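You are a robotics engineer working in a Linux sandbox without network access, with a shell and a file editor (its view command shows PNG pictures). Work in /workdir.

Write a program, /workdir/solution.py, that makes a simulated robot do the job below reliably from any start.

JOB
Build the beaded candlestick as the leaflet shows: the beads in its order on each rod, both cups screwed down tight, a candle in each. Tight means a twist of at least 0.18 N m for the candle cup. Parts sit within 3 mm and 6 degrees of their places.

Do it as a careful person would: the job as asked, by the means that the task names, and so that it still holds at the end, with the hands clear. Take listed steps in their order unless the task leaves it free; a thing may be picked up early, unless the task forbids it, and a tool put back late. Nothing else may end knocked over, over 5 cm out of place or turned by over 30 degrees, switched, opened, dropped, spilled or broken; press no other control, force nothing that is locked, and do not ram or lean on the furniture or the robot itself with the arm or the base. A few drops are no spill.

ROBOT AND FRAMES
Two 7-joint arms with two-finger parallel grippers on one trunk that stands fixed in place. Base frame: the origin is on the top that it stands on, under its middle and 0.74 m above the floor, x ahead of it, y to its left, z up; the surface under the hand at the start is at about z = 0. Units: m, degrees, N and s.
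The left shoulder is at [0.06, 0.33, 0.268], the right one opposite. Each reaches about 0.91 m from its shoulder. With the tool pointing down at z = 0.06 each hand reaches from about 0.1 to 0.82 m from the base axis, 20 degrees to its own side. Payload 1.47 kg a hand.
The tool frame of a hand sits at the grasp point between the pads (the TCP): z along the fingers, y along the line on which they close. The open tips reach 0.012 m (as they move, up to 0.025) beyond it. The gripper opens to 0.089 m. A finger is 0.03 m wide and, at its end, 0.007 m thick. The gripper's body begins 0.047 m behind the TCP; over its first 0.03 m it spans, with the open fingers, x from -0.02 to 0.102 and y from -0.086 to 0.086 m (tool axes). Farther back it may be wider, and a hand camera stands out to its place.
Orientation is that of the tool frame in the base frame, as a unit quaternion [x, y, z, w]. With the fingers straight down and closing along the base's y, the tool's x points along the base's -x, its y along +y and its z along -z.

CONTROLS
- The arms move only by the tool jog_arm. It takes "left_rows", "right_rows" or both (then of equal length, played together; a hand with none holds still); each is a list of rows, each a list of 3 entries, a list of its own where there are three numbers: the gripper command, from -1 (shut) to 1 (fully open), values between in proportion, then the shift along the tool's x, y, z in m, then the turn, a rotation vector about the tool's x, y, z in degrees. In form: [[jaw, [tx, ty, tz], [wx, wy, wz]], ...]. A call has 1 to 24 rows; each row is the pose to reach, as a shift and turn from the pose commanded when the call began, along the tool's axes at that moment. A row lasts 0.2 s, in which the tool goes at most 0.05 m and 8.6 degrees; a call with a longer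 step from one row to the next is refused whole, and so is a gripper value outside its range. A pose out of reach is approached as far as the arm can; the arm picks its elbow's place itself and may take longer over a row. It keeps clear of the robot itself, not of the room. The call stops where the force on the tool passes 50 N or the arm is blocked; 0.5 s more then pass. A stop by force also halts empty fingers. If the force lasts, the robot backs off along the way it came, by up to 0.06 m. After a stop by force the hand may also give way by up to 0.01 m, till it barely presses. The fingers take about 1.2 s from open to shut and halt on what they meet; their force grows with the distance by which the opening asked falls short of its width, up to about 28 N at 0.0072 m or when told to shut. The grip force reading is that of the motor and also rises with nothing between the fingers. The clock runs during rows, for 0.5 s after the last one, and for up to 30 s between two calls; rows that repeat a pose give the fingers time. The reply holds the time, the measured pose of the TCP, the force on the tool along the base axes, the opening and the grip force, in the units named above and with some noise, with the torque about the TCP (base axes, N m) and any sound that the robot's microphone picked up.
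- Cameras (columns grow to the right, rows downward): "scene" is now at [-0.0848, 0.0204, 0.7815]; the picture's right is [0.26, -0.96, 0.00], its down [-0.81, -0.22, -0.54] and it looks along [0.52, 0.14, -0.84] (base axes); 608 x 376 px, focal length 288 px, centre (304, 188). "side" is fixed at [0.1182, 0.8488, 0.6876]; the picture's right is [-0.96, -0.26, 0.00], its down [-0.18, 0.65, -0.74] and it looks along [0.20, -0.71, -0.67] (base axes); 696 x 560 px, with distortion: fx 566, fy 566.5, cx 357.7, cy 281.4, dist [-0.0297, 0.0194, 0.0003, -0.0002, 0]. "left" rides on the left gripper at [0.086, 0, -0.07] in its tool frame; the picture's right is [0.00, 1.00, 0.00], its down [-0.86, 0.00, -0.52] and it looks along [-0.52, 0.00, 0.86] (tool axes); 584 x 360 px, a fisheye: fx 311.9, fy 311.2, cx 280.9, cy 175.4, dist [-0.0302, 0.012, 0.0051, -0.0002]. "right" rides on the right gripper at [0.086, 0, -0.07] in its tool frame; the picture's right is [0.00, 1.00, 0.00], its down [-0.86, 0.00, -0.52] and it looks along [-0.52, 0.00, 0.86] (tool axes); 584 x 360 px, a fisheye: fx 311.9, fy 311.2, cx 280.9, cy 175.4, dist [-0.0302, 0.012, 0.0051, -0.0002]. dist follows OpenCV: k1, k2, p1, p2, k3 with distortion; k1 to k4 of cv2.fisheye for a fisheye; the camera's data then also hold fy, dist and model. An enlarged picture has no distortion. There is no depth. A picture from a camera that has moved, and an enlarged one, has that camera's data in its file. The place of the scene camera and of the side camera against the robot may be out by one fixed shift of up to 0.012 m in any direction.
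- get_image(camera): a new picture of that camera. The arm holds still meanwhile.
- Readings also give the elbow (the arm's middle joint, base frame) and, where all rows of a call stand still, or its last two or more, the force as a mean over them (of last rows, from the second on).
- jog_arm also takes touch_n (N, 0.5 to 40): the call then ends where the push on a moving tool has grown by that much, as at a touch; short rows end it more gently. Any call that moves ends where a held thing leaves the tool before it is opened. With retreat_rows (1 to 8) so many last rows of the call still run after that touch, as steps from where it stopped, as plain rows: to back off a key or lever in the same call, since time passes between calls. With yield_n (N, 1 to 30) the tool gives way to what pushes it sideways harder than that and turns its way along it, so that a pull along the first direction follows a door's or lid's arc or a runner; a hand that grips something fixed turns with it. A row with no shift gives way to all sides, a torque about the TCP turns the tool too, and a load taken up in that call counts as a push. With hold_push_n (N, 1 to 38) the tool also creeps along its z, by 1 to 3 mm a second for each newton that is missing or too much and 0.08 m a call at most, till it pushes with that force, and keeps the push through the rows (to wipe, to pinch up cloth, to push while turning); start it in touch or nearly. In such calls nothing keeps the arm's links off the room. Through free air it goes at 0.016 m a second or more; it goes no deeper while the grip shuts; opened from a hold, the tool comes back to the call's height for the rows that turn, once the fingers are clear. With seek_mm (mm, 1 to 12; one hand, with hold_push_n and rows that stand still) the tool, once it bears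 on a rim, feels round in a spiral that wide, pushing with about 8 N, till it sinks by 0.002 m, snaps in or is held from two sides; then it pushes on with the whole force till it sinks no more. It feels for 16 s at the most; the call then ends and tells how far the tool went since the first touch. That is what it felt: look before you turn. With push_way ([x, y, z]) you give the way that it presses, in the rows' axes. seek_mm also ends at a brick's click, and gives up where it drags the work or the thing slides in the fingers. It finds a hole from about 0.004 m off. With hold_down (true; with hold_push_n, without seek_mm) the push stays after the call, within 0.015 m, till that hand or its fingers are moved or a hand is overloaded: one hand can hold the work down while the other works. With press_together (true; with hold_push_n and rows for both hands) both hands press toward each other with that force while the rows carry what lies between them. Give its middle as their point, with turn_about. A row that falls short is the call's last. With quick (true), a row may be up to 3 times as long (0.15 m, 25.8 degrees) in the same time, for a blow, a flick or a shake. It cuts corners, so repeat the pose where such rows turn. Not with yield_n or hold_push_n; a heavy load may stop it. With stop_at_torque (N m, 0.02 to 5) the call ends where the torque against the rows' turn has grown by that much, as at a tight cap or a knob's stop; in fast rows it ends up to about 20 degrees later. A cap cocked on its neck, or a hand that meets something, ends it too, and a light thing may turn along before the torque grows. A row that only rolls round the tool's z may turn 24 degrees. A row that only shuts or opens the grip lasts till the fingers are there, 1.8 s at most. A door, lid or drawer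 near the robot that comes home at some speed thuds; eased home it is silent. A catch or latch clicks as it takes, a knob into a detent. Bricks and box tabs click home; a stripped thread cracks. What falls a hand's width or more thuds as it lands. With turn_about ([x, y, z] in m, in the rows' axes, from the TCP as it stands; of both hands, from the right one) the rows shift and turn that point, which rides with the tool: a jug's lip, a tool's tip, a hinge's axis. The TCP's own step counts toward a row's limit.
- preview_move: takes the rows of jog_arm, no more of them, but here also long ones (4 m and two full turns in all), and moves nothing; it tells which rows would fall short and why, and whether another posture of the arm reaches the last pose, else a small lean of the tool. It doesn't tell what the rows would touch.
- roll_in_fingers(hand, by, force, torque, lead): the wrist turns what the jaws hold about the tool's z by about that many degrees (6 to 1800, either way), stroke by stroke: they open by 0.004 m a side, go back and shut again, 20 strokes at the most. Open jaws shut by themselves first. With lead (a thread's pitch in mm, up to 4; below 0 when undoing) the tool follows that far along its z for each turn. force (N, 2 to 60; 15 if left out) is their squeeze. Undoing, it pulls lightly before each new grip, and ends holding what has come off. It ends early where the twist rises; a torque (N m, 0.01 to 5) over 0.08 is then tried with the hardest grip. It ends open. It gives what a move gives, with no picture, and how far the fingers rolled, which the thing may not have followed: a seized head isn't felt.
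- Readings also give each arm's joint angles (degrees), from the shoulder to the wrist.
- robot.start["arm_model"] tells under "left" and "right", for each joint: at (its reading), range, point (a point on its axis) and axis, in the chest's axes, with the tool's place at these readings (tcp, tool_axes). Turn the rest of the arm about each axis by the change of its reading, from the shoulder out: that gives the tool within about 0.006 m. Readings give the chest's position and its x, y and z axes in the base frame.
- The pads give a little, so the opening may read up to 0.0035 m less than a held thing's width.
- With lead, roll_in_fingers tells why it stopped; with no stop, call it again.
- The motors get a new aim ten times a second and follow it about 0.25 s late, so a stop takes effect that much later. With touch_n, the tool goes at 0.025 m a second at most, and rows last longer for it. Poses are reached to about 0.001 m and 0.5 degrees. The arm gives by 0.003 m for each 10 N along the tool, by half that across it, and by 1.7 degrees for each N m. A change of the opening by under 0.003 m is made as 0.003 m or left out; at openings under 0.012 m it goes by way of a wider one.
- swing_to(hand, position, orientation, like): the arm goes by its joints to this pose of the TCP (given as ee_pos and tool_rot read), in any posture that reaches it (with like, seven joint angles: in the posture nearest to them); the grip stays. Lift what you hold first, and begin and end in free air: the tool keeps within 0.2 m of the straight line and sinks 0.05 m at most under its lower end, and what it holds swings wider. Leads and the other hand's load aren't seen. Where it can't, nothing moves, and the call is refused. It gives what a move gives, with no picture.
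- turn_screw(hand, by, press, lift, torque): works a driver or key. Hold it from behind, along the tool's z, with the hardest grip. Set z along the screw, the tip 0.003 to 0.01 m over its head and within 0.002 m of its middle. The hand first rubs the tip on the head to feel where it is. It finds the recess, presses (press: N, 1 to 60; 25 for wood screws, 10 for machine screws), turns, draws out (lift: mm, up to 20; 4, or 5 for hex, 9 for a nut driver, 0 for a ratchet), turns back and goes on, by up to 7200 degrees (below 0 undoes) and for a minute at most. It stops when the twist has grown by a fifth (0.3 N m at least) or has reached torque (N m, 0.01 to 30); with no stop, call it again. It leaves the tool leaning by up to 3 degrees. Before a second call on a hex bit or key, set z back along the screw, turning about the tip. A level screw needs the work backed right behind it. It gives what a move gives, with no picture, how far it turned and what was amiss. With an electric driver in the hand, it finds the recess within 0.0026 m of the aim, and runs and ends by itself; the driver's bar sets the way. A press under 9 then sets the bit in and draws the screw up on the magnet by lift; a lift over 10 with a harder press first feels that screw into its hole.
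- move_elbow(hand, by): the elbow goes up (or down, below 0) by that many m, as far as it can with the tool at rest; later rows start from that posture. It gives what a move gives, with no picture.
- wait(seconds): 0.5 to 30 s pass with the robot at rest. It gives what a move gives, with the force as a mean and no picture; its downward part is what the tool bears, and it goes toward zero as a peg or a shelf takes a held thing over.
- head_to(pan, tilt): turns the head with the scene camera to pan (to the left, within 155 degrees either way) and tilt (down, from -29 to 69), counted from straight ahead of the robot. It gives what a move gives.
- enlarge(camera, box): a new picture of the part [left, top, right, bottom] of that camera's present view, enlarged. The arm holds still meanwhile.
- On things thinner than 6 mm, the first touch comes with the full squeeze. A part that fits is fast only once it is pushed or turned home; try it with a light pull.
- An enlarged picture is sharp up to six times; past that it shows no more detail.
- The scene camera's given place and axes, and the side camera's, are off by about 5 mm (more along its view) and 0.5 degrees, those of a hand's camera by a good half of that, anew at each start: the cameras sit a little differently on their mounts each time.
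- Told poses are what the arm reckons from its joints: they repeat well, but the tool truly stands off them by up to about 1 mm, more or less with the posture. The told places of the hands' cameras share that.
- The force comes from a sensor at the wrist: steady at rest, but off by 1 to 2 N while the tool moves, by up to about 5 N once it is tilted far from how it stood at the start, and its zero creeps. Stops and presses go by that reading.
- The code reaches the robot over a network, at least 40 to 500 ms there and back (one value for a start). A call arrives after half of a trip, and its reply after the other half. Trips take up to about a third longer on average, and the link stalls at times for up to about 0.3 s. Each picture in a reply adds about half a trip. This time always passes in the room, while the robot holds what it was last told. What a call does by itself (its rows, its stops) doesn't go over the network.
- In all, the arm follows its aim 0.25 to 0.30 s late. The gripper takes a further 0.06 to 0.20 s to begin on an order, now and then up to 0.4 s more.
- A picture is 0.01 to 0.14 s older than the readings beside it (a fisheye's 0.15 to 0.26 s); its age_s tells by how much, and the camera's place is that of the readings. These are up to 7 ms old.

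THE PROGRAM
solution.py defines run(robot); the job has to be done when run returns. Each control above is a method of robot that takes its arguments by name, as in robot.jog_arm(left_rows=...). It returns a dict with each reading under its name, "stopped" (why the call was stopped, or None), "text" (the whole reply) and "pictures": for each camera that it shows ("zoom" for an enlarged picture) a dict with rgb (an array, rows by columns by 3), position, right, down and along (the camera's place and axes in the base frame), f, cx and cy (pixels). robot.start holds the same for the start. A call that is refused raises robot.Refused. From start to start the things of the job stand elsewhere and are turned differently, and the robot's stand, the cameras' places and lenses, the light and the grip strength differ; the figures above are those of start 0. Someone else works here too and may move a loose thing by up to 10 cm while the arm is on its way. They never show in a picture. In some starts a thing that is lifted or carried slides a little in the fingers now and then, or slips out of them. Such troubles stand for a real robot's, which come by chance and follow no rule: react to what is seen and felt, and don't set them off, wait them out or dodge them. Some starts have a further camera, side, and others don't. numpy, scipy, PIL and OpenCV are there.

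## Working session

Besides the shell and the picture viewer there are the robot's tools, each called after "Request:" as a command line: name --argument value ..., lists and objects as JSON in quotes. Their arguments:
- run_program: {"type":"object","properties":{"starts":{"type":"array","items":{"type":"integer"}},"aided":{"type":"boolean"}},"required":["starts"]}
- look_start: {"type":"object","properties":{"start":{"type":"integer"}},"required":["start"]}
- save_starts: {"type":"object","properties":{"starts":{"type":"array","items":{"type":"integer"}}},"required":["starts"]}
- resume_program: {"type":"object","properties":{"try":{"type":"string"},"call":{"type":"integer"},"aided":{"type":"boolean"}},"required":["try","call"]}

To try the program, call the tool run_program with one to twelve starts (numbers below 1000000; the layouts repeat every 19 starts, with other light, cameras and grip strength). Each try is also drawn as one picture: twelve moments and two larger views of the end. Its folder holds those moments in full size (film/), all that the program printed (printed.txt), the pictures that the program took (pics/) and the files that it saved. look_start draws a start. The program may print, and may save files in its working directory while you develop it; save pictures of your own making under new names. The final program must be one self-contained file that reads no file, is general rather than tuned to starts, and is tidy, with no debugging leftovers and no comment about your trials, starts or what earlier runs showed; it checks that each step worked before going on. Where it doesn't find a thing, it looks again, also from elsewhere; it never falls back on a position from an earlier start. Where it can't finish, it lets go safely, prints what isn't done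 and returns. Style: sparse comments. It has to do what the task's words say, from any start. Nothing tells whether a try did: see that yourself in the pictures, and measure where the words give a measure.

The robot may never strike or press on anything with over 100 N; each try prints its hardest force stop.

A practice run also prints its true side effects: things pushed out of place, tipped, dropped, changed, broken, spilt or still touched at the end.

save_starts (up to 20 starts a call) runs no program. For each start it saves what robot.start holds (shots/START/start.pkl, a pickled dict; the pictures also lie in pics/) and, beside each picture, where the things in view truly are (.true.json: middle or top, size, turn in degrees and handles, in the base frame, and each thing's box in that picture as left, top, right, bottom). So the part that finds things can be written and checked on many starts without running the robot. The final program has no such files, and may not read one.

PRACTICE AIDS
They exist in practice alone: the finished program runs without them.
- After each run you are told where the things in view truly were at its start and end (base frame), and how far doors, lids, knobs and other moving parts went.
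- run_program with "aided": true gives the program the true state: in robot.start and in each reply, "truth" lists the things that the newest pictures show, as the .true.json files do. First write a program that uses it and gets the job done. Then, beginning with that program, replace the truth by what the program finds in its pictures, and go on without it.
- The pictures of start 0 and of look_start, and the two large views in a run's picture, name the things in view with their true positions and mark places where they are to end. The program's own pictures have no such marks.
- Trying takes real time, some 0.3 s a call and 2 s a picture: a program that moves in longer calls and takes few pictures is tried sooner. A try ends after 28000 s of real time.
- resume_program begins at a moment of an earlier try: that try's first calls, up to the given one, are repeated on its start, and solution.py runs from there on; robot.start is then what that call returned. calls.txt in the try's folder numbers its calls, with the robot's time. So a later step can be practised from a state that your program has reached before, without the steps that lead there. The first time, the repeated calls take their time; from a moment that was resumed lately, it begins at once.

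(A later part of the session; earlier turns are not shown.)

```bash
cd /workdir && cat src/50_rig.py src/55_world.py src/60_plan.py
```

```text
# ---------------------------------------------------------------- moving and looking

HANDS = ("left", "right")
FELL_SHORT = "the arm fell short"


class Trouble(Exception):
    """A step didn't work; the caller looks again and tries another way."""


def other(hand):
    return HANDS[hand == "left"]


class Rig:
    """The robot, with the poses and openings that it was last told."""

    def __init__(self, robot):
        self.robot, self.state = robot, robot.start
        self.aim = {hand: self.pose(hand) for hand in HANDS}
        self.opening = {hand: self.width(hand) for hand in HANDS}
        self.offset = {camera: np.zeros(6) for camera in HANDS + ("scene",)}
        self.grey, self.rng = {}, np.random.default_rng(0)

    def call(self, name, **arguments):
        try:
            reply = getattr(self.robot, name)(**arguments)
        except self.robot.Refused as refusal:
            raise Trouble(f"{name} was refused: {refusal}") from None
        if "left_ee_pos" in reply:
            self.state = reply
        return reply

    def pose(self, hand):
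        return np.array(self.state[hand + "_ee_pos"]), Rotation.from_quat(self.state[hand + "_tool_rot"]).as_matrix()

    def joints(self, hand):
        return np.radians(self.state[hand + "_joint angles"])

    def width(self, hand):
        return self.state[hand + "_gripper_width"]

    def force(self, hand):
        return np.array(self.state[hand + "_contact_force"])

    def twist(self, hand):
        return self.state[hand + "_wrist_torque"][2]

    def balls(self, hand):
        return whole_arm_balls(hand, self.joints(hand), self.width(hand))

    def jaw(self, hand):
        return float(np.clip(2 * self.opening[hand] / FULL_OPEN - 1, -1, 1))

    def grip(self, hand, opening):
        self.opening[hand] = min(opening, FULL_OPEN)
        self.call("jog_arm", **{hand + "_rows": [[self.jaw(hand), [0, 0, 0], [0, 0, 0]]] * 2})
        return self.width(hand)

    def line(self, hand, p, R=None, speed=0.15, **options):
        """A straight move of the tool; returns why it was stopped, or None."""
        R = self.aim[hand][1] if R is None else R
        while True:
            p0, R0 = self.aim[hand]
            shift, turn = R0.T @ (p - p0), Rotation.from_matrix(R0.T @ R).as_rotvec(degrees=True)
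            count = int(max(np.linalg.norm(shift) / (0.2 * speed), np.linalg.norm(turn) / 7.5)) + 1
            shares = [min(i / count, 1) for i in range(1, min(count + 1, 24) + 1)]
            rows = [[self.jaw(hand), (shift * s).tolist(), (turn * s).tolist()] for s in shares]
            reply = self.call("jog_arm", **{hand + "_rows": rows}, **options)
            share = shares[-1]
            self.aim[hand] = p0 + share * (p - p0), R0 @ Rotation.from_rotvec(turn * share, degrees=True).as_matrix()
            missed = np.linalg.norm(self.pose(hand)[0] - self.aim[hand][0]) > 0.005
            if reply["stopped"] or missed:
                self.aim[hand] = self.pose(hand)
                return reply["stopped"] or FELL_SHORT
            if share == 1:
                return None

    def swing(self, space, goal, boxes):
        hand = space.hand
        route = joint_route(space, self.joints(hand), goal, boxes, self.rng)
        if route is None:
            raise Trouble("no clear way for the arm")
        legs = list(zip(route, route[1:]))
        while legs:
            a, b = legs.pop(0)
            origins, axes = link_frames(hand, np.linspace(a, b, 9))
            tcp, R, halves = origins[6], axes[6][-1], [(a, (a + b) / 2), ((a + b) / 2, b)]
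            if (np.linalg.norm(tcp - np.linspace(tcp[0], tcp[-1], 9), axis=1).max() > 0.08
                    or tcp[:, 2].min() < tcp[[0, -1], 2].min() - 0.02):
                legs[:0] = halves
                continue
            try:
                stop = self.call("swing_to", hand=hand, position=tcp[-1].tolist(), like=np.degrees(b).tolist(),
                                 orientation=Rotation.from_matrix(R).as_quat().tolist())["stopped"]
                self.aim[hand] = tcp[-1], R
            except Trouble:
                if np.abs(b - a).max() > 0.3:
                    legs[:0] = halves
                    continue
                stop = self.line(hand, tcp[-1], R)
            elbows = link_frames(hand, np.array([b, self.joints(hand)]))[0][2]
            if stop or np.linalg.norm(elbows[0] - elbows[1]) > 0.04 or abs(self.joints(hand)[5] - b[5]) > 0.3:
                self.aim[hand] = self.pose(hand)
                raise Trouble(f"the swing went astray: {stop}")

    def enlarge(self, camera, box):
        reply = self.call("enlarge", camera=camera, box=[int(round(edge)) for edge in box])
        view = View(reply["pictures"]["zoom"], self.offset[camera])
        view.camera, view.grey = camera, self.grey.get(camera, view.grey)
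        view.hide_balls(TRUNK_BALLS - (0, 0, 0, 0.003))
        for hand in HANDS:
            view.hide_balls(self.balls(hand)[:(BALL_LINK <= 4).sum() if hand == camera else None])
        if camera in HANDS:
            view.width = self.width(camera)
            view.hide_hand(view.width)
        return view

    def look(self, hand, points):
        """An enlarged picture that takes in the points."""
        p, R = self.pose(hand)
        pixels = fisheye_pixel((points - p) @ R)
        half = max(np.ptp(pixels, axis=0).max() / 2 + 12, 48)
        middle = np.clip((pixels.min(0) + pixels.max(0)) / 2, 12, np.subtract(FISHEYE_SIZE, 12))
        return self.enlarge(hand, np.r_[np.maximum(middle - half, 0), np.minimum(middle + half, FISHEYE_SIZE)])


def fisheye_pixel(local):
    """Where points of the tool's frame show in the hand's camera."""
    c = (local - MOUNT_AT) @ MOUNT_AXES.T
    angle = np.arctan2(np.hypot(c[..., :1], c[..., 1:2]), c[..., 2:])
    return (281, 175) + 312 * angle * (1 - 0.025 * angle ** 2) * unit(c[..., :2])


# ---------------------------------------------------------------- what stands on the table

TALL, SHORT = 0, 1
ROD_NAMES = ("tall", "short")
LEAFLET_ORDER = ((SPACER, ROUND, DISC, BARREL, DISC, ROUND, SMALL, SPACER, DISH, CUP),
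                 (SPACER, BARREL, DISC, SMALL, ROUND, SPACER, DISH, CUP))
TIP_HEIGHTS, FIRST_SEAT, CUP_ENTRY, THREAD_DEGREES = (0.172, 0.136), 0.017, 0.002, 2100
PEGS = list(product((-0.06, 0, 0.06), (-0.1, -0.043, 0.014))) + [(0.008, 0.088), (-0.058, 0.088)]
RING = (0.066, 0.088)


class Stand:
    """The base plate with its two rods and what is on them."""

    def __init__(self):
        self.stacks, self.tips = ([], []), []
        self.turned, self.tight = [0, 0], [False, False]

    def stand_on(self, plate, way):
        self.tips = [plate.world((way * x, 0), z) for x, z in zip((0.05, -0.05), TIP_HEIGHTS)]

    @property
    def plate(self):
        along = self.tips[TALL] - self.tips[SHORT]
        return Slab(np.mean(self.tips, 0)[:2], math.atan2(along[1], along[0]), PLATE_HALF, PLATE_TOP)

    def seats(self, rod):
        """The height of each part's bottom, and of the next one's."""
        seats = [FIRST_SEAT]
        for kind in self.stacks[rod]:
            if kind is CUP and not self.tight[rod]:
                seats[-1] = np.interp(self.turned[rod], (0, THREAD_DEGREES), (TIP_HEIGHTS[rod] - CUP_ENTRY, seats[-1]))
            seats.append(seats[-1] + {DISH: 0.005, CUP: 0.015}.get(kind, kind.height))
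        return seats

    def parts(self, rod):
        return [Part(kind, np.r_[self.tips[rod][:2], seat - kind.bottom], UP)
                for kind, seat in zip(self.stacks[rod], self.seats(rod))]

    def mouth(self, rod):
        """Where the next part's bottom enters: the rod's tip or the cup's rim."""
        if CUP in self.stacks[rod]:
            return self.parts(rod)[self.stacks[rod].index(CUP)].at + CUP.top * UP
        return self.tips[rod]

    def landmark(self, rod):
        """The shape by which the mouth is found, and its place."""
        if CUP in self.stacks[rod]:
            return CUP, self.mouth(rod) - CUP.top * UP
        bare = TIP_HEIGHTS[rod] - self.seats(rod)[-1]
        return next(end for end in ROD_ENDS if -end.bottom < bare), self.tips[rod]

    def balls(self, rod):
        tip = self.tips[rod]
        shaft = np.linspace(tip - 0.003 * UP, tip * (1, 1, 0), 50)
        collar = tip * (1, 1, 0) + circles((0.011, FIRST_SEAT), 16)[0]
        return np.vstack([as_balls(shaft, 0.003), as_balls(collar, 0)] + [part.balls for part in self.parts(rod)])

    @property
    def top(self):
        return max([TIP_HEIGHTS[TALL]] + [part.at[2] + part.kind.top for rod in (TALL, SHORT) for part in self.parts(rod)[-1:]])

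    def support(self, views):
        """How well the pictures show the rods' ends and the uppermost parts where they are thought to be."""
        shifts, total = grid(0.004, 0.001), 0.0
        for rod in (TALL, SHORT):
            for shape, at in [self.landmark(rod)] + [(part.kind, part.at) for part in self.parts(rod)[-1:]]:
                total += pose_scores(shape, views, at + shifts, UP + 0 * shifts, 0.0006)[1].max()
        return total


class World:
    def __init__(self, room):
        self.room, self.stand, self.boards, self.parts, self.surveys = room, Stand(), [], [], 0
        self.vacant, self.board_shifts = [], [0, 0]

    @property
    def slabs(self):
        return self.boards + ([self.stand.plate] if self.stand.tips else [])

    def on_board(self, k, spots):
        return self.boards[k].world(np.multiply(spots, (1, 1 if k else -1)), BOARD_TOP)

    def things(self, but=None):
        """Balls round everything on the table."""
        balls = [part.balls for part in self.parts if part is not but]
        balls += [as_balls(slab.rim(0.005)[0] - 0.003 * UP, 0) for slab in self.slabs]
        ring = circles([(0.017, 0.016), (0.012, 0.016), (0.017, 0.008)], 22)[0]
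        for k in range(len(self.boards)):
            balls += [as_balls(self.on_board(k, PEGS) + 0.004 * UP, 0.0025), as_balls(self.on_board(k, RING) + ring, 0.0005)]
        balls += [self.stand.balls(rod) for rod in range(len(self.stand.tips))]
        return np.vstack(balls + [np.zeros((0, 4))])

    def headroom(self):
        """Large balls over wherever the rods may be, to keep the swings above them."""
        middle = self.stand.plate.middle if self.stand.tips else (0.3, 0.13)
        return as_balls(grid(0.1, 0.05) + np.r_[middle, self.stand.top - 0.055], 0.055)

    def read(self, views, held):
        """Finds the boards, the base and the loose parts."""
        self.boards = sorted(slab_guesses(views, BOARD_HALF, BOARD_TOP, [], 2), key=lambda board: board.middle[1])
        options = []
        for plate, way in product(slab_guesses(views, PLATE_HALF, PLATE_TOP, self.boards, 2), (1, -1)):
            self.stand.stand_on(plate, way)
            options.append((self.stand.support(views) + 2 * plate.score, self.stand.tips))
        self.stand.tips = max(options, key=lambda option: option[0])[1]
        free = self.room.gap(TABLE) > 0.005
        for foot in ((0, 0, 0), *SHOULDER.values()):
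            free &= np.linalg.norm((TABLE - foot)[..., :2], axis=-1) > 0.066
        for rod, tip in enumerate(self.stand.tips):
            free &= np.linalg.norm((TABLE - tip)[..., :2], axis=-1) > 0.018
            for view, part in product(views, self.stand.parts(rod)):
                view.hide(part.at + 1.1 * part.kind.hull)
        used = self.stand.stacks[TALL] + self.stand.stacks[SHORT] + held
        wanted = {kind: kind.count - used.count(kind) for kind in KINDS}
        before, self.parts = self.parts, find_parts(views, self.slabs, free, wanted, self.vacant)
        for part, old in product(self.parts, before):
            if np.linalg.norm(part.at - old.at) < 0.01:
                part.failed = old.failed


# ---------------------------------------------------------------- choosing grasps

LEANS = np.arange(-90, 51, 10)
SIGHT_LEAN = -46
GRIP_HEIGHTS = {DISH: (0.004,), CUP: (0.007,), CANDLE: (0.018, 0.006, -0.006, -0.018)}
PAD_OFFSETS = (-0.0122, -0.011, -0.008, -0.004, 0, 0.004, 0.008, 0.011, 0.0122)
PAD_DEPTHS = (0.016, 0.012, 0.009, 0.007, 0.0055, 0.0045, 0.0036)
FINGER_PLAY = 0.004

Grasp = namedtuple("Grasp", "cost part p R lift hold widths style")
Style = namedtuple("Style", "placer rise slant play least")
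Approach = namedtuple("Approach", "cost hand q high low R")


class Hold:
    """A part between the fingers, in the tool's frame; play is how far its axis may have been misjudged (degrees)."""

    def __init__(self, kind, at, axis, play=3.0):
        self.kind, self.at, self.axis, self.play = kind, at, axis, play
        self.taken, self.failures, self.barred = (at, axis), 0, []

    @property
    def key(self):
        return tuple(np.round(np.r_[self.at * 10, self.axis], 2))

    @property
    def bottom(self):
        return self.at + self.kind.bottom * self.axis

    @property
    def hull(self):
        return self.at + self.kind.hull @ frame_on(self.axis).T

    @property
    def balls(self):
        reach = max(self.kind.height / 2 - 0.6 * self.kind.radius, 0)
        return as_balls(self.at + np.linspace(-reach, reach, 6)[:, None] * self.axis, 1.08 * self.kind.radius)

    @property
    def boxes(self):
        skin = self.at + self.kind.skin @ frame_on(self.axis).T
        slices = np.array_split(skin[skin[:, 0].argsort()], 4)
        low, high = np.array([piece.min(0) for piece in slices]), np.array([piece.max(0) for piece in slices])
        middles, halves = hand_boxes(2 * self.kind.radius)
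        return np.vstack([middles, (low + high) / 2]), np.vstack([halves, (high - low) / 2 + 0.001])

    @property
    def releasing(self):
        return hand_boxes(2 * (self.kind.radius + FINGER_PLAY), 2 * self.kind.radius)


def turn_between(a, b):
    """The least rotation that takes one direction to another."""
    normal = np.cross(a, b)
    return Rotation.from_rotvec(unit(normal) * math.atan2(np.linalg.norm(normal), a @ b)).as_matrix()


def angle_between(a, b):
    return np.degrees(np.arccos(np.clip((a * b).sum(-1), -1, 1)))


def away_from_robot(at, slant):
    """The way up from a place; near one of the robot's feet it leans outward."""
    outward = (at - FEET) * (1, 1, 0)
    return UP + slant * np.interp(np.linalg.norm(outward, axis=1), (0.13, 0.21), (1, 0)) @ unit(outward)


def grip_widths(kind, axis):
    """The least and the most that a part may measure between the fingers, for its axis in the tool's frame."""
    if abs(axis[1]) < 0.15:
        return 2 * kind.radius, 2 * kind.radius
    if abs(axis[1]) > 0.98:
        return kind.height, kind.height + 0.003
    return min(kind.height, 2 * kind.radius), 2 * kind.size


def grasp_options(part, space, style):
    """Grasps that stay above the ground, with what they cost before clearance counts. They close across the part's axis
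    and come from its top; those without a placer only serve to move it, and need do neither."""
    kind, away, rough, options = part.kind, away_from_robot(part.at, style.slant), not style.placer, []
    frames = [(part.axis, False)] + [(-part.axis, False)] * (kind.is_bead or rough)
    if rough and (kind.is_bead or kind is CUP) and abs(part.axis[2]) < 0.99:
        frames.append((UP, True))
    for (up, any_way), lean in product(frames, LEANS):
        spots = np.array(list(product((0,) if any_way else GRIP_HEIGHTS.get(kind, (0,)), PAD_OFFSETS, PAD_DEPTHS)))
        margin = np.minimum(0.0147 - np.abs(spots[:, 1]), spots[:, 2] - 0.001)
        spot_cost = 1.6 * (np.maximum(0.009 - margin, 0) / 0.0055) ** 2 + 4 * np.abs(spots[:, 1]) - 10 * spots[:, 2]
        spot_cost += 60 * np.maximum(-0.006 - spots[:, 0], 0) + 0.8 * abs(math.sin(math.radians(lean - SIGHT_LEAN)))
        side = unit(np.cross(UP if not any_way else part.axis, up) + (1e-6, 0, 0))
        R = np.stack([side, np.cross(up, side), up], 1) @ about(2, np.radians(np.arange(0, 360, 15))) @ tool_down(0, lean)
        for R in R[(R[:, 2, 2] < -0.3) & (np.abs(R[:, 2, 1]) < 0.55)]:
            axis = (up if kind.is_bead and not any_way else part.axis) @ R
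            widths = grip_widths(kind, axis)
            corners = pad_corners(widths, style.play)
            middles = np.column_stack([spots[:, 1], 0 * margin, tip_reach(widths[0]) - spots[:, 2]]) - spots[:, :1] * axis
            p, lowest = part.at - middles @ R.T, corners[np.argsort(corners @ R[2])[:24]] @ R.T
            clear = (space.ground_gap(p[:, None] + lowest).min(1) > 0.0002).reshape(-1, len(PAD_DEPTHS))
            cost = spot_cost + 1.5 * abs(R[2, 1]) + abs(math.sin(2 * math.asin(0.99 * axis[1]))) + 0.4 * any_way
            lift = away - R[:, 1] * (away @ R[:, 1])
            for i in (len(PAD_DEPTHS) * np.arange(len(clear)) + clear.argmax(1))[clear.any(1)]:
                options.append(Grasp(cost[i], part, p[i], R, lift / max(lift[2], 0.4), Hold(kind, middles[i], axis), widths, style))
    return options


@cache
def closing_boxes(widths, play):
    return hand_boxes(widths[1] + 2 * play, widths[0])


@cache
def pad_corners(widths, play):
    return box_corners(closing_boxes(widths, play))


def with_clearance(grasps, space):
    """Those of one part's grasps that the hand can come down to, with a cost for tight ones."""
    kept = []
    for widths in {grasp.widths for grasp in grasps}:
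        group = [grasp for grasp in grasps if grasp.widths == widths]
        part, style = group[0].part, group[0].style
        boxes, gap = closing_boxes(widths, style.play), np.full(len(group), 1.0)
        p, R, lift = (np.array(column) for column in zip(*(grasp[2:5] for grasp in group)))
        for rise in (0, 0.012, 0.006, 0.019, 0.028, 0.04, 0.06):
            rows = np.flatnonzero(gap > style.least)
            if len(rows):
                at = p[rows] + rise * lift[rows]
                own = boxes_to_balls(at, R[rows], (boxes[0][4:], boxes[1][4:]), part.balls)
                gap[rows] = np.minimum.reduce([gap[rows], space.hand_gap(at, R[rows], boxes, 0.01), np.where(own > 0, 1, -1)])
        kept += [grasp._replace(cost=grasp.cost + 1.2 * (max(0.006 - g, 0) / 0.006) ** 2)
                 for grasp, g in zip(group, gap) if g > style.least]
    return kept


def approach(space, low, R, shift, boxes, near):
    """A posture at a shift from a tool pose from which the arm comes straight to it, or None."""
    high = low + shift
    for q, cost in zip(*ranked_postures(space, high, R, boxes, near)):
        end, share = follow_line(space, q, low, R, boxes)
        if share == 1:
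            return Approach(cost + 20 * max(0.02 - space.arm_gap(end[None], boxes)[0], 0), space.hand, q, high, low, R)
    return None


class Placer:
    """Finds how a hand lowers a held part onto one rod."""

    def __init__(self, stand, rod, spaces, near, margin=0.0005):
        self.stand, self.rod, self.spaces, self.near, self.margin = stand, rod, spaces, near, margin
        self.mouth, self.seat = stand.mouth(rod), stand.seats(rod)[-1]
        self.own, self.hover = stand.balls(rod), stand.top + 0.025
        self.postures, self.depths, self.plans = {}, {}, {}

    def tcp(self, hold, R, z):
        """Where the tool is with the part's bottom over the mouth at heights z."""
        return self.mouth * (1, 1, 0) + np.multiply.outer(z, UP) - R @ hold.bottom

    def heights(self, kind):
        """The heights of the part's bottom from where it may first be let go down to where it is home."""
        if kind is CUP:
            return np.array([self.mouth[2] - CUP_ENTRY - 0.002])
        first = max(self.mouth[2] - (0.014 if kind is CANDLE else 0.025), self.seat + 0.005)
        return np.linspace(first, self.seat + 0.001, int((first - self.seat) / 0.004) + 2)

    def fall_cost(self, kind, z):
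        fall = z - self.heights(kind)[-1]
        return 5 * fall + 25 * max(fall - 0.06, 0)

    def least(self, kind, z):
        """The gap to keep; only the way in, which can't be spared, may be tighter."""
        return np.where(z < self.heights(kind)[0] - 1e-6, 0.002, self.margin)

    def deepest(self, hold):
        """How low the part gets before the hand meets this rod or its beads, or None."""
        if hold.key not in self.depths:
            R, z = frame_on(hold.axis).T, self.heights(hold.kind)
            clear = np.cumprod(boxes_to_balls(self.tcp(hold, R, z), R, hold.releasing, self.own) > self.least(hold.kind, z))
            self.depths[hold.key] = z[clear.sum() - 1] if clear[0] else None
        return self.depths[hold.key]

    def ranked(self, hand, hold):
        if (hand, hold.key[3:]) not in self.postures:
            found = []
            for R in about(2, np.radians(np.arange(0, 360, 20))) @ frame_on(hold.axis).T:
                q, cost = ranked_postures(self.spaces[hand], self.tcp(hold, R, self.hover), R, hold.boxes, self.near[hand])
                found += [(c, posture, R) for c, posture in zip(cost[:3], q)]
            self.postures[hand, hold.key[3:]] = sorted(found, key=lambda option: option[0])
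        return self.postures[hand, hold.key[3:]]

    def lowest(self, hand, hold, q, R, start):
        """How low the part gets from a posture that holds it at a height over the mouth; None if not low enough."""
        space, deepest = self.spaces[hand], self.deepest(hold)
        if deepest is None:
            return None
        z = np.linspace(start, deepest, int((start - deepest) / 0.012) + 2)
        p = self.tcp(hold, R, z)
        need = np.minimum(0.007, boxes_to_balls(p, R, hold.releasing, self.own) - 1e-5)
        last = max(np.cumprod(space.hand_gap(p, R, hold.releasing, 0.005) > need).sum() - 1, 0)
        lowest = start + (z[last] - start) * follow_line(space, q, p[last], R, hold.boxes)[1]
        return lowest if lowest < self.heights(hold.kind)[0] + 1e-6 else None

    def plan(self, hand, hold):
        """The best approach, or None; its low end is where the part is let go."""
        if (hand, hold.key) not in self.plans:
            best, deepest = None, self.deepest(hold)
            for cost, q, R in self.ranked(hand, hold) if deepest else ():
                if best and 0.4 * cost + self.fall_cost(hold.kind, deepest) > best.cost - 0.05:
                    break
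                barred = any(np.trace(R.T @ before) > 2.7 for before in hold.barred)
                lowest = not barred and self.lowest(hand, hold, q, R, self.hover)
                if lowest and (not best or 0.4 * cost + self.fall_cost(hold.kind, lowest) < best.cost):
                    best = Approach(0.4 * cost + self.fall_cost(hold.kind, lowest), hand, q,
                                    self.tcp(hold, R, self.hover), self.tcp(hold, R, lowest), R)
            self.plans[hand, hold.key] = best
        return self.plans[hand, hold.key]


def choose_grasp(parts, spaces_without, near, style):
    """The best grasp on any of the parts and the approach to it, or None."""
    placer, spaces = style.placer, {part: spaces_without(part) for part in parts}
    options = [grasp._replace(cost=grasp.cost + part.reluctance(grasp))
               for part in parts for grasp in grasp_options(part, spaces[part][None], style)]
    options.sort(key=lambda grasp: grasp.cost)
    best, best_cost, reaches = None, np.inf, {}
    for start in range(0, len(options), 200):
        if options[start].cost + 0.9 > best_cost:
            break
        chunk = []
        for part in parts:
            own = [grasp for grasp in options[start:start + 200] if grasp.part is part]
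            chunk += with_clearance(own, spaces[part][None])
        if placer:
            chunk = [grasp for grasp in chunk if placer.deepest(grasp.hold)]
        fall = [placer.fall_cost(grasp.hold.kind, placer.deepest(grasp.hold)) if placer else 0 for grasp in chunk]
        for extra, grasp in sorted(zip(fall, chunk), key=lambda pair: pair[0] + pair[1].cost):
            if grasp.cost + extra + 0.7 > best_cost:
                break
            for hand in HANDS:
                key, space = (hand, grasp.part, grasp.R.tobytes()), spaces[grasp.part][hand]
                if key not in reaches:
                    boxes, shift = closing_boxes(grasp.widths, style.play), style.rise * grasp.lift
                    free = space.hand_gap(np.linspace(grasp.p, grasp.p + shift, 12), grasp.R, boxes, 0.01).min() > style.least
                    reaches[key] = free and approach(space, grasp.p, grasp.R, shift, boxes, near[hand])
                down = reaches[key]
                if not down or grasp.cost + extra + 0.4 * down.cost + 0.2 > best_cost:
                    continue
                onto = placer.plan(hand, grasp.hold) if placer else down._replace(cost=0)
                if onto and grasp.cost + 0.4 * down.cost + onto.cost < best_cost:
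                    best, best_cost = (grasp, down), grasp.cost + 0.4 * down.cost + onto.cost
    return best


def visible_share(p, R, boxes, balls, targets):
    """For the tool at n places, the share of the target points that its camera sees past the hand and the balls."""
    local = (targets - p[:, None]) @ R
    rays = MOUNT_AT + (local - MOUNT_AT)[:, :, None] * np.linspace(0.15, 0.95, 28)[:, None]
    gap = reduce(np.minimum, (box_distance(np.moveaxis(rays, -1, 0), *box) for box in list(zip(*boxes))[:11]))
    for ball in balls:
        gap = np.minimum(gap, np.linalg.norm(rays - ball[:3], axis=-1) - ball[3])
    pixel = fisheye_pixel(local)
    return ((gap.min(-1) > 0.002) & (np.abs(pixel - (292, 180)) < (200, 160)).all(-1)).mean(1)
```

```bash
cd /workdir && sed -n 1,380p src/70_job.py
```

```text
# ---------------------------------------------------------------- the job

STATIONS = {"left": (0.62, 0.52, 0.42, 0.32, 0.22, 0.12), "right": (0.02, -0.08, -0.18, -0.28, -0.36)}
TILES = ([85, 0, 290, 205], [272, 0, 477, 205])
TIGHT_TWIST, ASKED_TWIST = 0.22, 0.3


class Lost(Trouble):
    """Something isn't where it was last seen."""


class Job:
    def __init__(self, robot):
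        self.rig, self.world = Rig(robot), None
        self.held, self.rest, self.calibrated = dict.fromkeys(HANDS), {}, set()

    # getting about

    def space(self, hand, things=None, other_arm=None):
        return Space(hand, self.world.room, self.world.slabs, self.world.things() if things is None else things,
                     self.rig.balls(other(hand)) if other_arm is None else other_arm)

    def spaces(self, but=None):
        """Each arm's free space while the other one rests, and under None that of a hand alone."""
        things = self.world.things(but)
        spaces = {hand: self.space(hand, things, whole_arm_balls(other(hand), self.rest[other(hand)], FULL_OPEN))
                  for hand in HANDS}
        return {**spaces, None: self.space("left", things, np.zeros((0, 4)))}

    def boxes(self, hand):
        return self.held[hand].boxes if self.held[hand] else hand_boxes(self.rig.width(hand))

    def near(self):
        return {hand: self.rig.joints(hand) for hand in HANDS}

    def swing(self, hand, q):
        self.rig.swing(self.space(hand, np.vstack([self.world.things(), self.world.headroom()])), q, self.boxes(hand))

    def go(self, hand, poses):
        """Swings to the best of some (place, axes, cost)."""
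        space, boxes, options = self.space(hand), self.boxes(hand), []
        for p, R, extra in poses:
            if space.hand_gap(np.array([p]), R, boxes)[0] > 0.01:
                q, cost = ranked_postures(space, p, R, boxes, self.rig.joints(hand))
                options += list(zip(cost[:1] + extra, q))
        for _, q in sorted(options, key=lambda option: option[0])[:4]:
            with suppress(Trouble):
                self.swing(hand, q)
                return q
        raise Trouble(f"the {hand} hand finds no way")

    def park(self, hand):
        if hand in self.rest:
            if np.abs(self.rig.joints(hand) - self.rest[hand]).max() < 0.15:
                return
            with suppress(Trouble):
                return self.swing(hand, self.rest[hand])
        side = 1 if hand == "left" else -1
        self.rest[hand] = self.go(hand, [
            (np.array([x, side * y, z]), tool_down(side * yaw, tilt), -3 * (z + y))
            for x, y, z, yaw, tilt in product((0.2, 0.26), (0.3, 0.35, 0.42), (0.3, 0.42), (0, 60, -60), (0, 25))])

    def is_clear(self, space, waypoints, R):
        """Whether hand and arm get through straight moves from here."""
        hand, boxes = space.hand, self.boxes(space.hand)
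        q, (at, R0) = self.rig.joints(hand), self.rig.aim[hand]
        ends = np.array([at, waypoints[-1]])
        tight = np.maximum(space.hand_gap(ends, np.array([R0, R]), boxes), (-1, 0)) - 0.001
        for p in waypoints:
            line = np.linspace(at, p, int(np.linalg.norm(p - at) / 0.008) + 2)[1:]
            need = (tight + 0.1 * np.maximum(np.linalg.norm(line[:, None] - ends, axis=2) - 0.015, 0)).min(1)
            if (space.hand_gap(line, R, boxes) < np.minimum(need, 0.007)).any():
                return False
            at, (q, share) = p, follow_line(space, q, p, R, boxes)
            if share < 1:
                return False
        return True

    def way_to(self, space, p, R):
        """Waypoints to a place nearby, straight or over what is between; or None."""
        at = self.rig.aim[space.hand][0]
        arches = [[np.r_[at[:2], z], np.r_[p[:2], z], p] for z in max(at[2], p[2]) + np.array([0, 0.04, 0.1])]
        return next((way for way in [[p]] + arches if self.is_clear(space, way, R)), None)

    def feel_along(self, hand, way, R, touch_n=6):
        for p in way:
            stop = self.rig.line(hand, p, R, touch_n=touch_n)
            self.check_hold(hand)
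            if stop:
                raise (Trouble if stop == FELL_SHORT else Lost)(f"the {hand} hand was stopped: {stop}")

    def travel(self, approach, places, R):
        """Takes a hand to the first of the places that it has a way to, if need be by its approach's posture."""
        hand = approach.hand
        for afresh in (False, True):
            if afresh:
                self.rise(hand)
                self.swing(hand, approach.q)
            for p in places:
                way = self.way_to(self.space(hand), p, R)
                if way:
                    return self.feel_along(hand, way, R)
        raise Trouble("no clear line for the hand")

    def rise(self, hand):
        """Lifts a hand till it is above the rods, or as far as it gets: straight up, or aslant away from the robot."""
        (p, R), boxes, space = self.rig.aim[hand], self.boxes(hand), self.space(hand)
        height = self.world.stand.top + 0.02 - p[2] - (box_corners(boxes) @ R[2]).min()
        if height < 0.005:
            return
        first, ways = p + min(0.012, height) * UP, []
        q = follow_line(space, self.rig.joints(hand), first, R, boxes)[0]
        for slant in (0, 0.4, 1, 2):
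            line = first + np.outer(np.arange(0, max(p[2] + height - first[2], 0) + 0.005, 0.005), away_from_robot(p, slant))
            gap = space.hand_gap(line, R, boxes, 0.01)
            last = line[np.cumprod(gap > min(gap[0] - 0.002, 0.003)).sum() - 1]
            last = first + follow_line(space, q, last, R, boxes)[1] * (last - first)
            ways.append((last[2] - 0.01 * slant, [first, last] if slant else [last]))
        for place in max(ways, key=lambda way: way[0])[1]:
            stop = self.rig.line(hand, place, touch_n=12)
            self.check_hold(hand)
            if stop and stop != FELL_SHORT:
                raise Lost(f"the {hand} hand caught on something")

    def check_hold(self, hand):
        hold = self.held[hand]
        if hold and ("left the tool" in str(self.rig.state.get("stopped"))
                     or self.rig.width(hand) < 0.6 * min(2 * hold.kind.radius, hold.kind.height)):
            self.held[hand] = None
            raise Lost(f"the {hold.kind.name} slipped out of the fingers")

    # looking

    def peek(self, hand, bases, R, targets, before=()):
        """Moves to where the targets show, near one of the bases and away from earlier views, and takes a picture."""
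        ring = np.vstack([(0, 0, 0), circles([(r, 0) for r in (0.02, 0.033, 0.046, 0.06, 0.075)], 12)[0]])
        places, hold, space = (np.array(bases)[:, None] + ring).reshape(-1, 3), self.held[hand], self.space(hand)
        balls = hold.balls if hold else ()
        cost = 8 * np.linalg.norm(places - bases[0], axis=1) - 4 * visible_share(places, R, self.boxes(hand), balls, targets)
        for view in before:
            middle = targets.mean(0)
            cost += 0.08 * np.maximum(20 - angle_between(unit(places + R @ MOUNT_AT - middle), unit(view.at - middle)), 0)
        cost[space.hand_gap(places, R, self.boxes(hand)) < 0.007] = np.inf
        for i in np.argsort(cost)[:min(30, np.isfinite(cost).sum())]:
            way = self.way_to(space, places[i], R)
            if way:
                self.feel_along(hand, way, R)
                p, R = self.rig.pose(hand)
                shown = targets.mean(0) + 0.01 * CORNERS + (targets - targets.mean(0))[:, None]
                return self.rig.look(hand, np.vstack([shown.reshape(-1, 3)] + ([p + hold.hull @ R.T] if hold else [])))
        raise Trouble("no place to look from")

    def side_view(self, hand, at, yaw):
        """A picture of a place from above the rods, looking roughly toward a yaw."""
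        self.park(other(hand))
        drop, poses = self.world.stand.top + 0.12 - at[2], []
        for turn, tilt in product(range(-60, 60, 20), (10, 0)):
            R = tool_down(yaw + turn, tilt)
            sight = R @ MOUNT_AXES[2]
            poses.append((at + sight * drop / sight[2] - R @ MOUNT_AT, R, 0.01 * abs(turn)))
        self.go(hand, poses)
        return self.rig.look(hand, at + 0.045 * CORNERS)

    def read_room(self):
        views = []
        for pan, tilt in ((8, 60), (-10, 52), (25, 52)):
            self.rig.call("head_to", pan=pan, tilt=tilt)
            views.append(self.rig.enlarge("scene", [60, 40, 548, 342]))
            side = side_wall(views)
            back = side and back_wall(views, side)
            if back:
                leaflet = find_leaflet(views, np.array([back - 0.235, side + 0.687, 0]), (0.07, 0.11), 0.004)
                return Room(side + 0.015, back, *leaflet)
        raise Trouble("the walls weren't found")

    def measure_wall(self):
        """The right elbow works close to the side wall, so the right hand has a closer look at it."""
        room = self.world.room
        self.go("right", [((0.33, -0.28, 0.42) - R @ MOUNT_AT, R, abs(turn) * 0.03) for turn in range(-30, 31, 15)
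                          for R in [tool_down(turn - 90, -16)]])
        wall = side_wall([self.rig.enlarge("right", [90, 0, 470, 200])])
        if wall and abs(wall - room.side_wall) < 0.05:
            room.side_wall = wall + 0.003

    def calibrate(self, hand):
        rig, views = self.rig, []
        for opening, sides in ((FULL_OPEN, (1, -1)), (0.03, (0,))):
            width = rig.grip(hand, opening)
            p, R = rig.pose(hand)
            for side in sides:
                middle = (0, side * (width / 2 + 0.003), tip_reach(width) - 0.016)
                views.append(rig.look(hand, p + (middle + CORNERS * (0.013, 0.022, 0.013)) @ R.T))
        offset, share = mount_error(views)
        if share > 0.3:
            rig.offset[hand] = offset
            self.calibrated.add(hand)

    def tiles(self, hand, sway):
        """Pictures of one hand's half of the table from above."""
        views = []
        for i, y in enumerate(STATIONS[hand]):
            camera = np.array([0.31 + 0.05 * (-1) ** (i + sway), y + 0.02 * math.sin(2 * sway), 0.38])
            with suppress(Trouble):
                self.go(hand, [(camera - R @ MOUNT_AT, R, abs(turn) * 0.03) for yaw, turn in product((90, -90), range(-30, 31, 15))
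                               for R in [tool_down(yaw + turn, -16)]])
                if hand not in self.calibrated:
                    self.calibrate(hand)
                if not self.held[hand] and self.rig.opening[hand] < FULL_OPEN:
                    self.rig.grip(hand, FULL_OPEN)
                views += [self.rig.enlarge(hand, box) for box in TILES]
        if not views:
            raise Trouble(f"the {hand} hand can't look at the table")
        self.rig.grey[hand] = table_tone(views)
        for view in views:
            view.grey = np.r_[np.median(tones(view.rgb[::8, ::8])[..., 0]), self.rig.grey[hand][1:]]
        return [view.without(1.15 * self.held[hand].hull) for view in views] if self.held[hand] else views

    def survey(self):
        world, room, views = self.world, self.world.room, []
        for hand in HANDS:
            self.park(other(hand))
            views += self.tiles(hand, world.surveys)
        self.park("right")
        room.leaflet, room.leaflet_yaw = find_leaflet(views, room.leaflet, (0.03, 0.03), 0.003)
        for view in views:
            view.hide_room(room)
        world.read(views, [hold.kind for hold in self.held.values() if hold])
        world.surveys += 1

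    # taking parts

    def choose(self, parts, rod):
        """The grasp and approach for one of the parts, fit for putting it on the rod unless that is None."""
        stand = self.world.stand
        placer = None if rod is None else Placer(stand, rod, self.spaces(), self.near(), 0.002)
        styles, found = [(stand.top + 0.025, 0.5, FINGER_PLAY, 0.001), (0.11, 1.2, FINGER_PLAY, 0.001),
                         (0.11, 0, 0.0025, -0.0015), (0.08, 1.2, 0.0025, -0.0015)], []
        for style in styles:
            found += filter(None, [choose_grasp(parts, self.spaces, self.near(), Style(placer, *style))])
            if found and not found[-1][0].part.failed:
                break
        return min(found, key=lambda best: best[0].cost, default=None)

    def pick(self, grasp, down):
        rig, world, hand, part = self.rig, self.world, down.hand, grasp.part
        kind, style = part.kind, grasp.style
        self.park(other(hand))
        rig.grip(hand, grasp.widths[1] + 2 * style.play)
        self.swing(hand, down.q)
        views, targets = [], part.at + kind.hull[::5] @ frame_on(part.axis).T
        for _ in range(2):
            views.append(self.peek(hand, grasp.p + np.outer((0.055, 0.085, 0.12, 0.17), grasp.lift), grasp.R, targets, views))
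        seen = locate_closely(part, views, world.slabs)
        note("seen", kind.name, seen.at, seen.axis, "d", (seen.at - part.at) * 1000, "edges %.2f colour %.2f" % (seen.edges, seen.colour))
        if seen.score < 0.3:
            world.vacant.append(part)
            raise Lost(f"the {kind.name} isn't where it was")
        # A small shift is the survey's own error, which the neighbours share.
        close = np.linalg.norm((seen.at - part.at)[:2]) < 0.004
        shifted = settled(seen, world.slabs, np.r_[(part if close else seen).at[:2], seen.at[2]])
        shift = np.clip(seen.at - shifted.at, (-1, -1, -0.001), (1, 1, 0.0003))
        shifted.failed, shifted.seen_closely = part.failed, True
        world.parts[world.parts.index(part)] = shifted
        space = self.spaces(shifted)[None]
        alike = [option for option in grasp_options(shifted, space, style._replace(least=min(0, style.least)))
                 if np.trace(option.R.T @ grasp.R) > 2.88]
        if style.placer:
            alike = [option for option in alike if option.hold.axis @ grasp.hold.axis > 0.999
                     and abs((option.hold.at - grasp.hold.at) @ grasp.hold.axis) < 0.008 and style.placer.deepest(option.hold)]
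        alike = with_clearance(alike, space)
        if not alike:
            if not part.seen_closely:
                shifted.failed = list(part.failed)
            raise Trouble(f"the {kind.name} lies otherwise than it seemed")
        grasp = min(alike, key=lambda option: option.cost + 60 * np.linalg.norm(option.hold.at - grasp.hold.at)
                    + 3 - np.trace(option.R.T @ grasp.R))
        (least, most), p, R = grasp.widths, grasp.p + shift, grasp.R
        if abs(rig.opening[hand] - most - 2 * style.play) > 0.001:
            rig.grip(hand, most + 2 * style.play)
        self.travel(down, p + np.outer((0.05, 0.08, down.high[2] - down.low[2]), grasp.lift), R)
        rig.line(hand, p, touch_n=5)
        note("down", (rig.pose(hand)[0] - p) * 1000, rig.force(hand), "hold", grasp.hold.at, grasp.hold.axis)
        if rig.pose(hand)[0][2] > p[2] + 0.002:
            raise Trouble(f"the fingers didn't get round the {kind.name}")
        width = rig.grip(hand, 0)
        note("grip", width, rig.force(hand))
        if not least - 0.0025 < width < most + 0.0025:
            rig.grip(hand, max(most, width) + 2 * style.play)
            raise Lost(f"the fingers missed the {kind.name}")
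        p, R = rig.pose(hand)
        self.held[hand] = Hold(kind, (seen.at - p) @ R * (1, 0, 1), grasp.hold.axis, 3.0 if seen.axis[2] == 1 else 10.0)
        world.parts.remove(shifted)
        self.rise(hand)

    def set_down(self, hand):
        """Puts the held part on a free spot of the table, as near upright as the hand gets it."""
        rig, world, hold = self.rig, self.world, self.held[hand]
        space, spots = self.space(hand), TABLE[48:180:8, ::8].reshape(-1, 3)
        spots = spots[np.linalg.norm(spots - SHOULDER[hand] * (1, 1, 0), axis=1) < 0.55]
        room = np.minimum.reduce([ball_gaps(as_balls(spots, 0)[:, None], np.vstack([space.things[::3], TRUNK_BALLS])),
                                  world.room.gap(spots)] + [slab.outside(spots) for slab in world.slabs])
        spots = spots[np.argsort(-np.minimum(room, 0.08) + 0.1 * np.abs(spots - (0.33, 0.1, 0)).sum(1))[:6]]
        turns = [tool_down(0, tilt) for tilt in sorted(range(-70, 71, 5), key=abs)]
        ups = [(R @ hold.axis)[2] for R in turns]
        tilts = np.degrees(np.arccos(np.clip(np.abs(ups) if hold.kind.is_bead else ups, -1, 1)))
        unsteady = tilts if hold.kind is DISH else np.minimum(tilts, np.abs(tilts - 90) + 6)
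        for k, spot, yaw in product(np.argsort(unsteady.round(), kind="stable"), spots, np.radians(np.arange(0, 360, 30))):
            R = about(2, yaw) @ turns[k]
            low = spot - R @ hold.at + hold.kind.depth_below(R @ hold.axis) * UP
            low[2] = max(low[2], -(box_corners(hold.releasing) @ R[2]).min())
            if space.hand_gap(low + np.outer((0.001, 0.05, 0.1, 0.2), UP), R, hold.releasing, 0.01).min() > 0.008:
                down = approach(space, low, R, (world.stand.top + 0.025) * UP, hold.boxes, rig.joints(hand))
                if down:
                    self.swing(hand, down.q)
                    rig.line(hand, low + 0.006 * UP, touch_n=4)
                    rig.line(hand, low, speed=0.01, touch_n=3)
                    self.let_go(hand)
                    return
        raise Trouble("no room to put the part down")

    def let_go(self, hand):
        self.rig.grip(hand, max(self.rig.width(hand), 2 * self.held[hand].kind.radius) + 2 * FINGER_PLAY)
        self.held[hand] = None
        self.rise(hand)

    def in_the_way(self, wanted):
        """The fewest near neighbours without which one of the wanted parts could be taken, the last of them first."""
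        everything = self.world.parts
        apart = {part: min(np.linalg.norm(part.at - other.at) for other in wanted) for part in everything if part not in wanted}
        near = [part for part in sorted(apart, key=apart.get) if apart[part] < 0.13][:5]
        try:
            for count in range(1, len(near) + 1):
                self.world.parts = [part for part in everything if part not in near[:count]]
                if self.choose(wanted, None):
                    return near[:count][::-1]
        finally:
            self.world.parts = everything
        return []

    def shift_board(self, part):
        """Slides a board a little way off a part at its edge, by a bare peg."""
        rig, world, shut, spaces = self.rig, self.world, hand_boxes(0), self.spaces()
        k = np.argmin([board.outside(part.at) for board in world.boards])
        board = world.boards[k]
        if abs(board.outside(part.at)) > 0.03 or world.board_shifts[k] == 2:
            return
        local = board.local(part.at)
        edge = np.argmax(np.abs(local) - board.half)
        way = -np.sign(local[edge]) * about(2, board.yaw)[:, edge]
        pegs = sorted(world.on_board(k, PEGS), key=lambda peg: np.linalg.norm(np.cross(peg - part.at, way)) - 0.2 * peg @ way)
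        for peg, yaw, hand in product(pegs, range(0, 360, 90), HANDS):
            R = tool_down(math.degrees(board.yaw) + yaw)
            p = peg + (tip_reach(0) + 0.0025) * UP - (0.007 + (box_corners(shut)[:16] @ (way @ R)).max()) * way
            end = p + 0.028 * way
            places = np.vstack([np.linspace(p, p + 0.2 * UP, 12), end + 0.03 * UP])
            down = (spaces[hand].hand_gap(places, R, shut, 0.01).min() > 0.003
                    and approach(spaces[hand], p, R, (world.stand.top + 0.025) * UP, shut, rig.joints(hand)))
            if down:
                self.park(other(hand))
                rig.grip(hand, 0)
                self.swing(hand, down.q)
                self.feel_along(hand, [p], R)
                world.board_shifts[k] += 1
                part.failed.clear()
                stop = rig.line(hand, end, speed=0.02, touch_n=12)
                note("shift", peg, stop, rig.force(hand))
                rig.line(hand, rig.aim[hand][0] - 0.003 * way)
                raise Lost("a board was moved to get at a part")

    def fetch(self, kind, rod):
        """Takes a part of a kind; or moves one, or what is in its way, to where it can be taken."""
        parts = [part for part in self.world.parts if part.kind is kind]
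        if not parts:
            raise Lost(f"no {kind.name} is to be seen")
        best = self.choose(parts, rod)
        if not best or best[0].cost > 3:
            rough = self.choose(parts, None)
            best = rough if rough and (not best or rough[0].cost < best[0].cost - 1.5) else best
```

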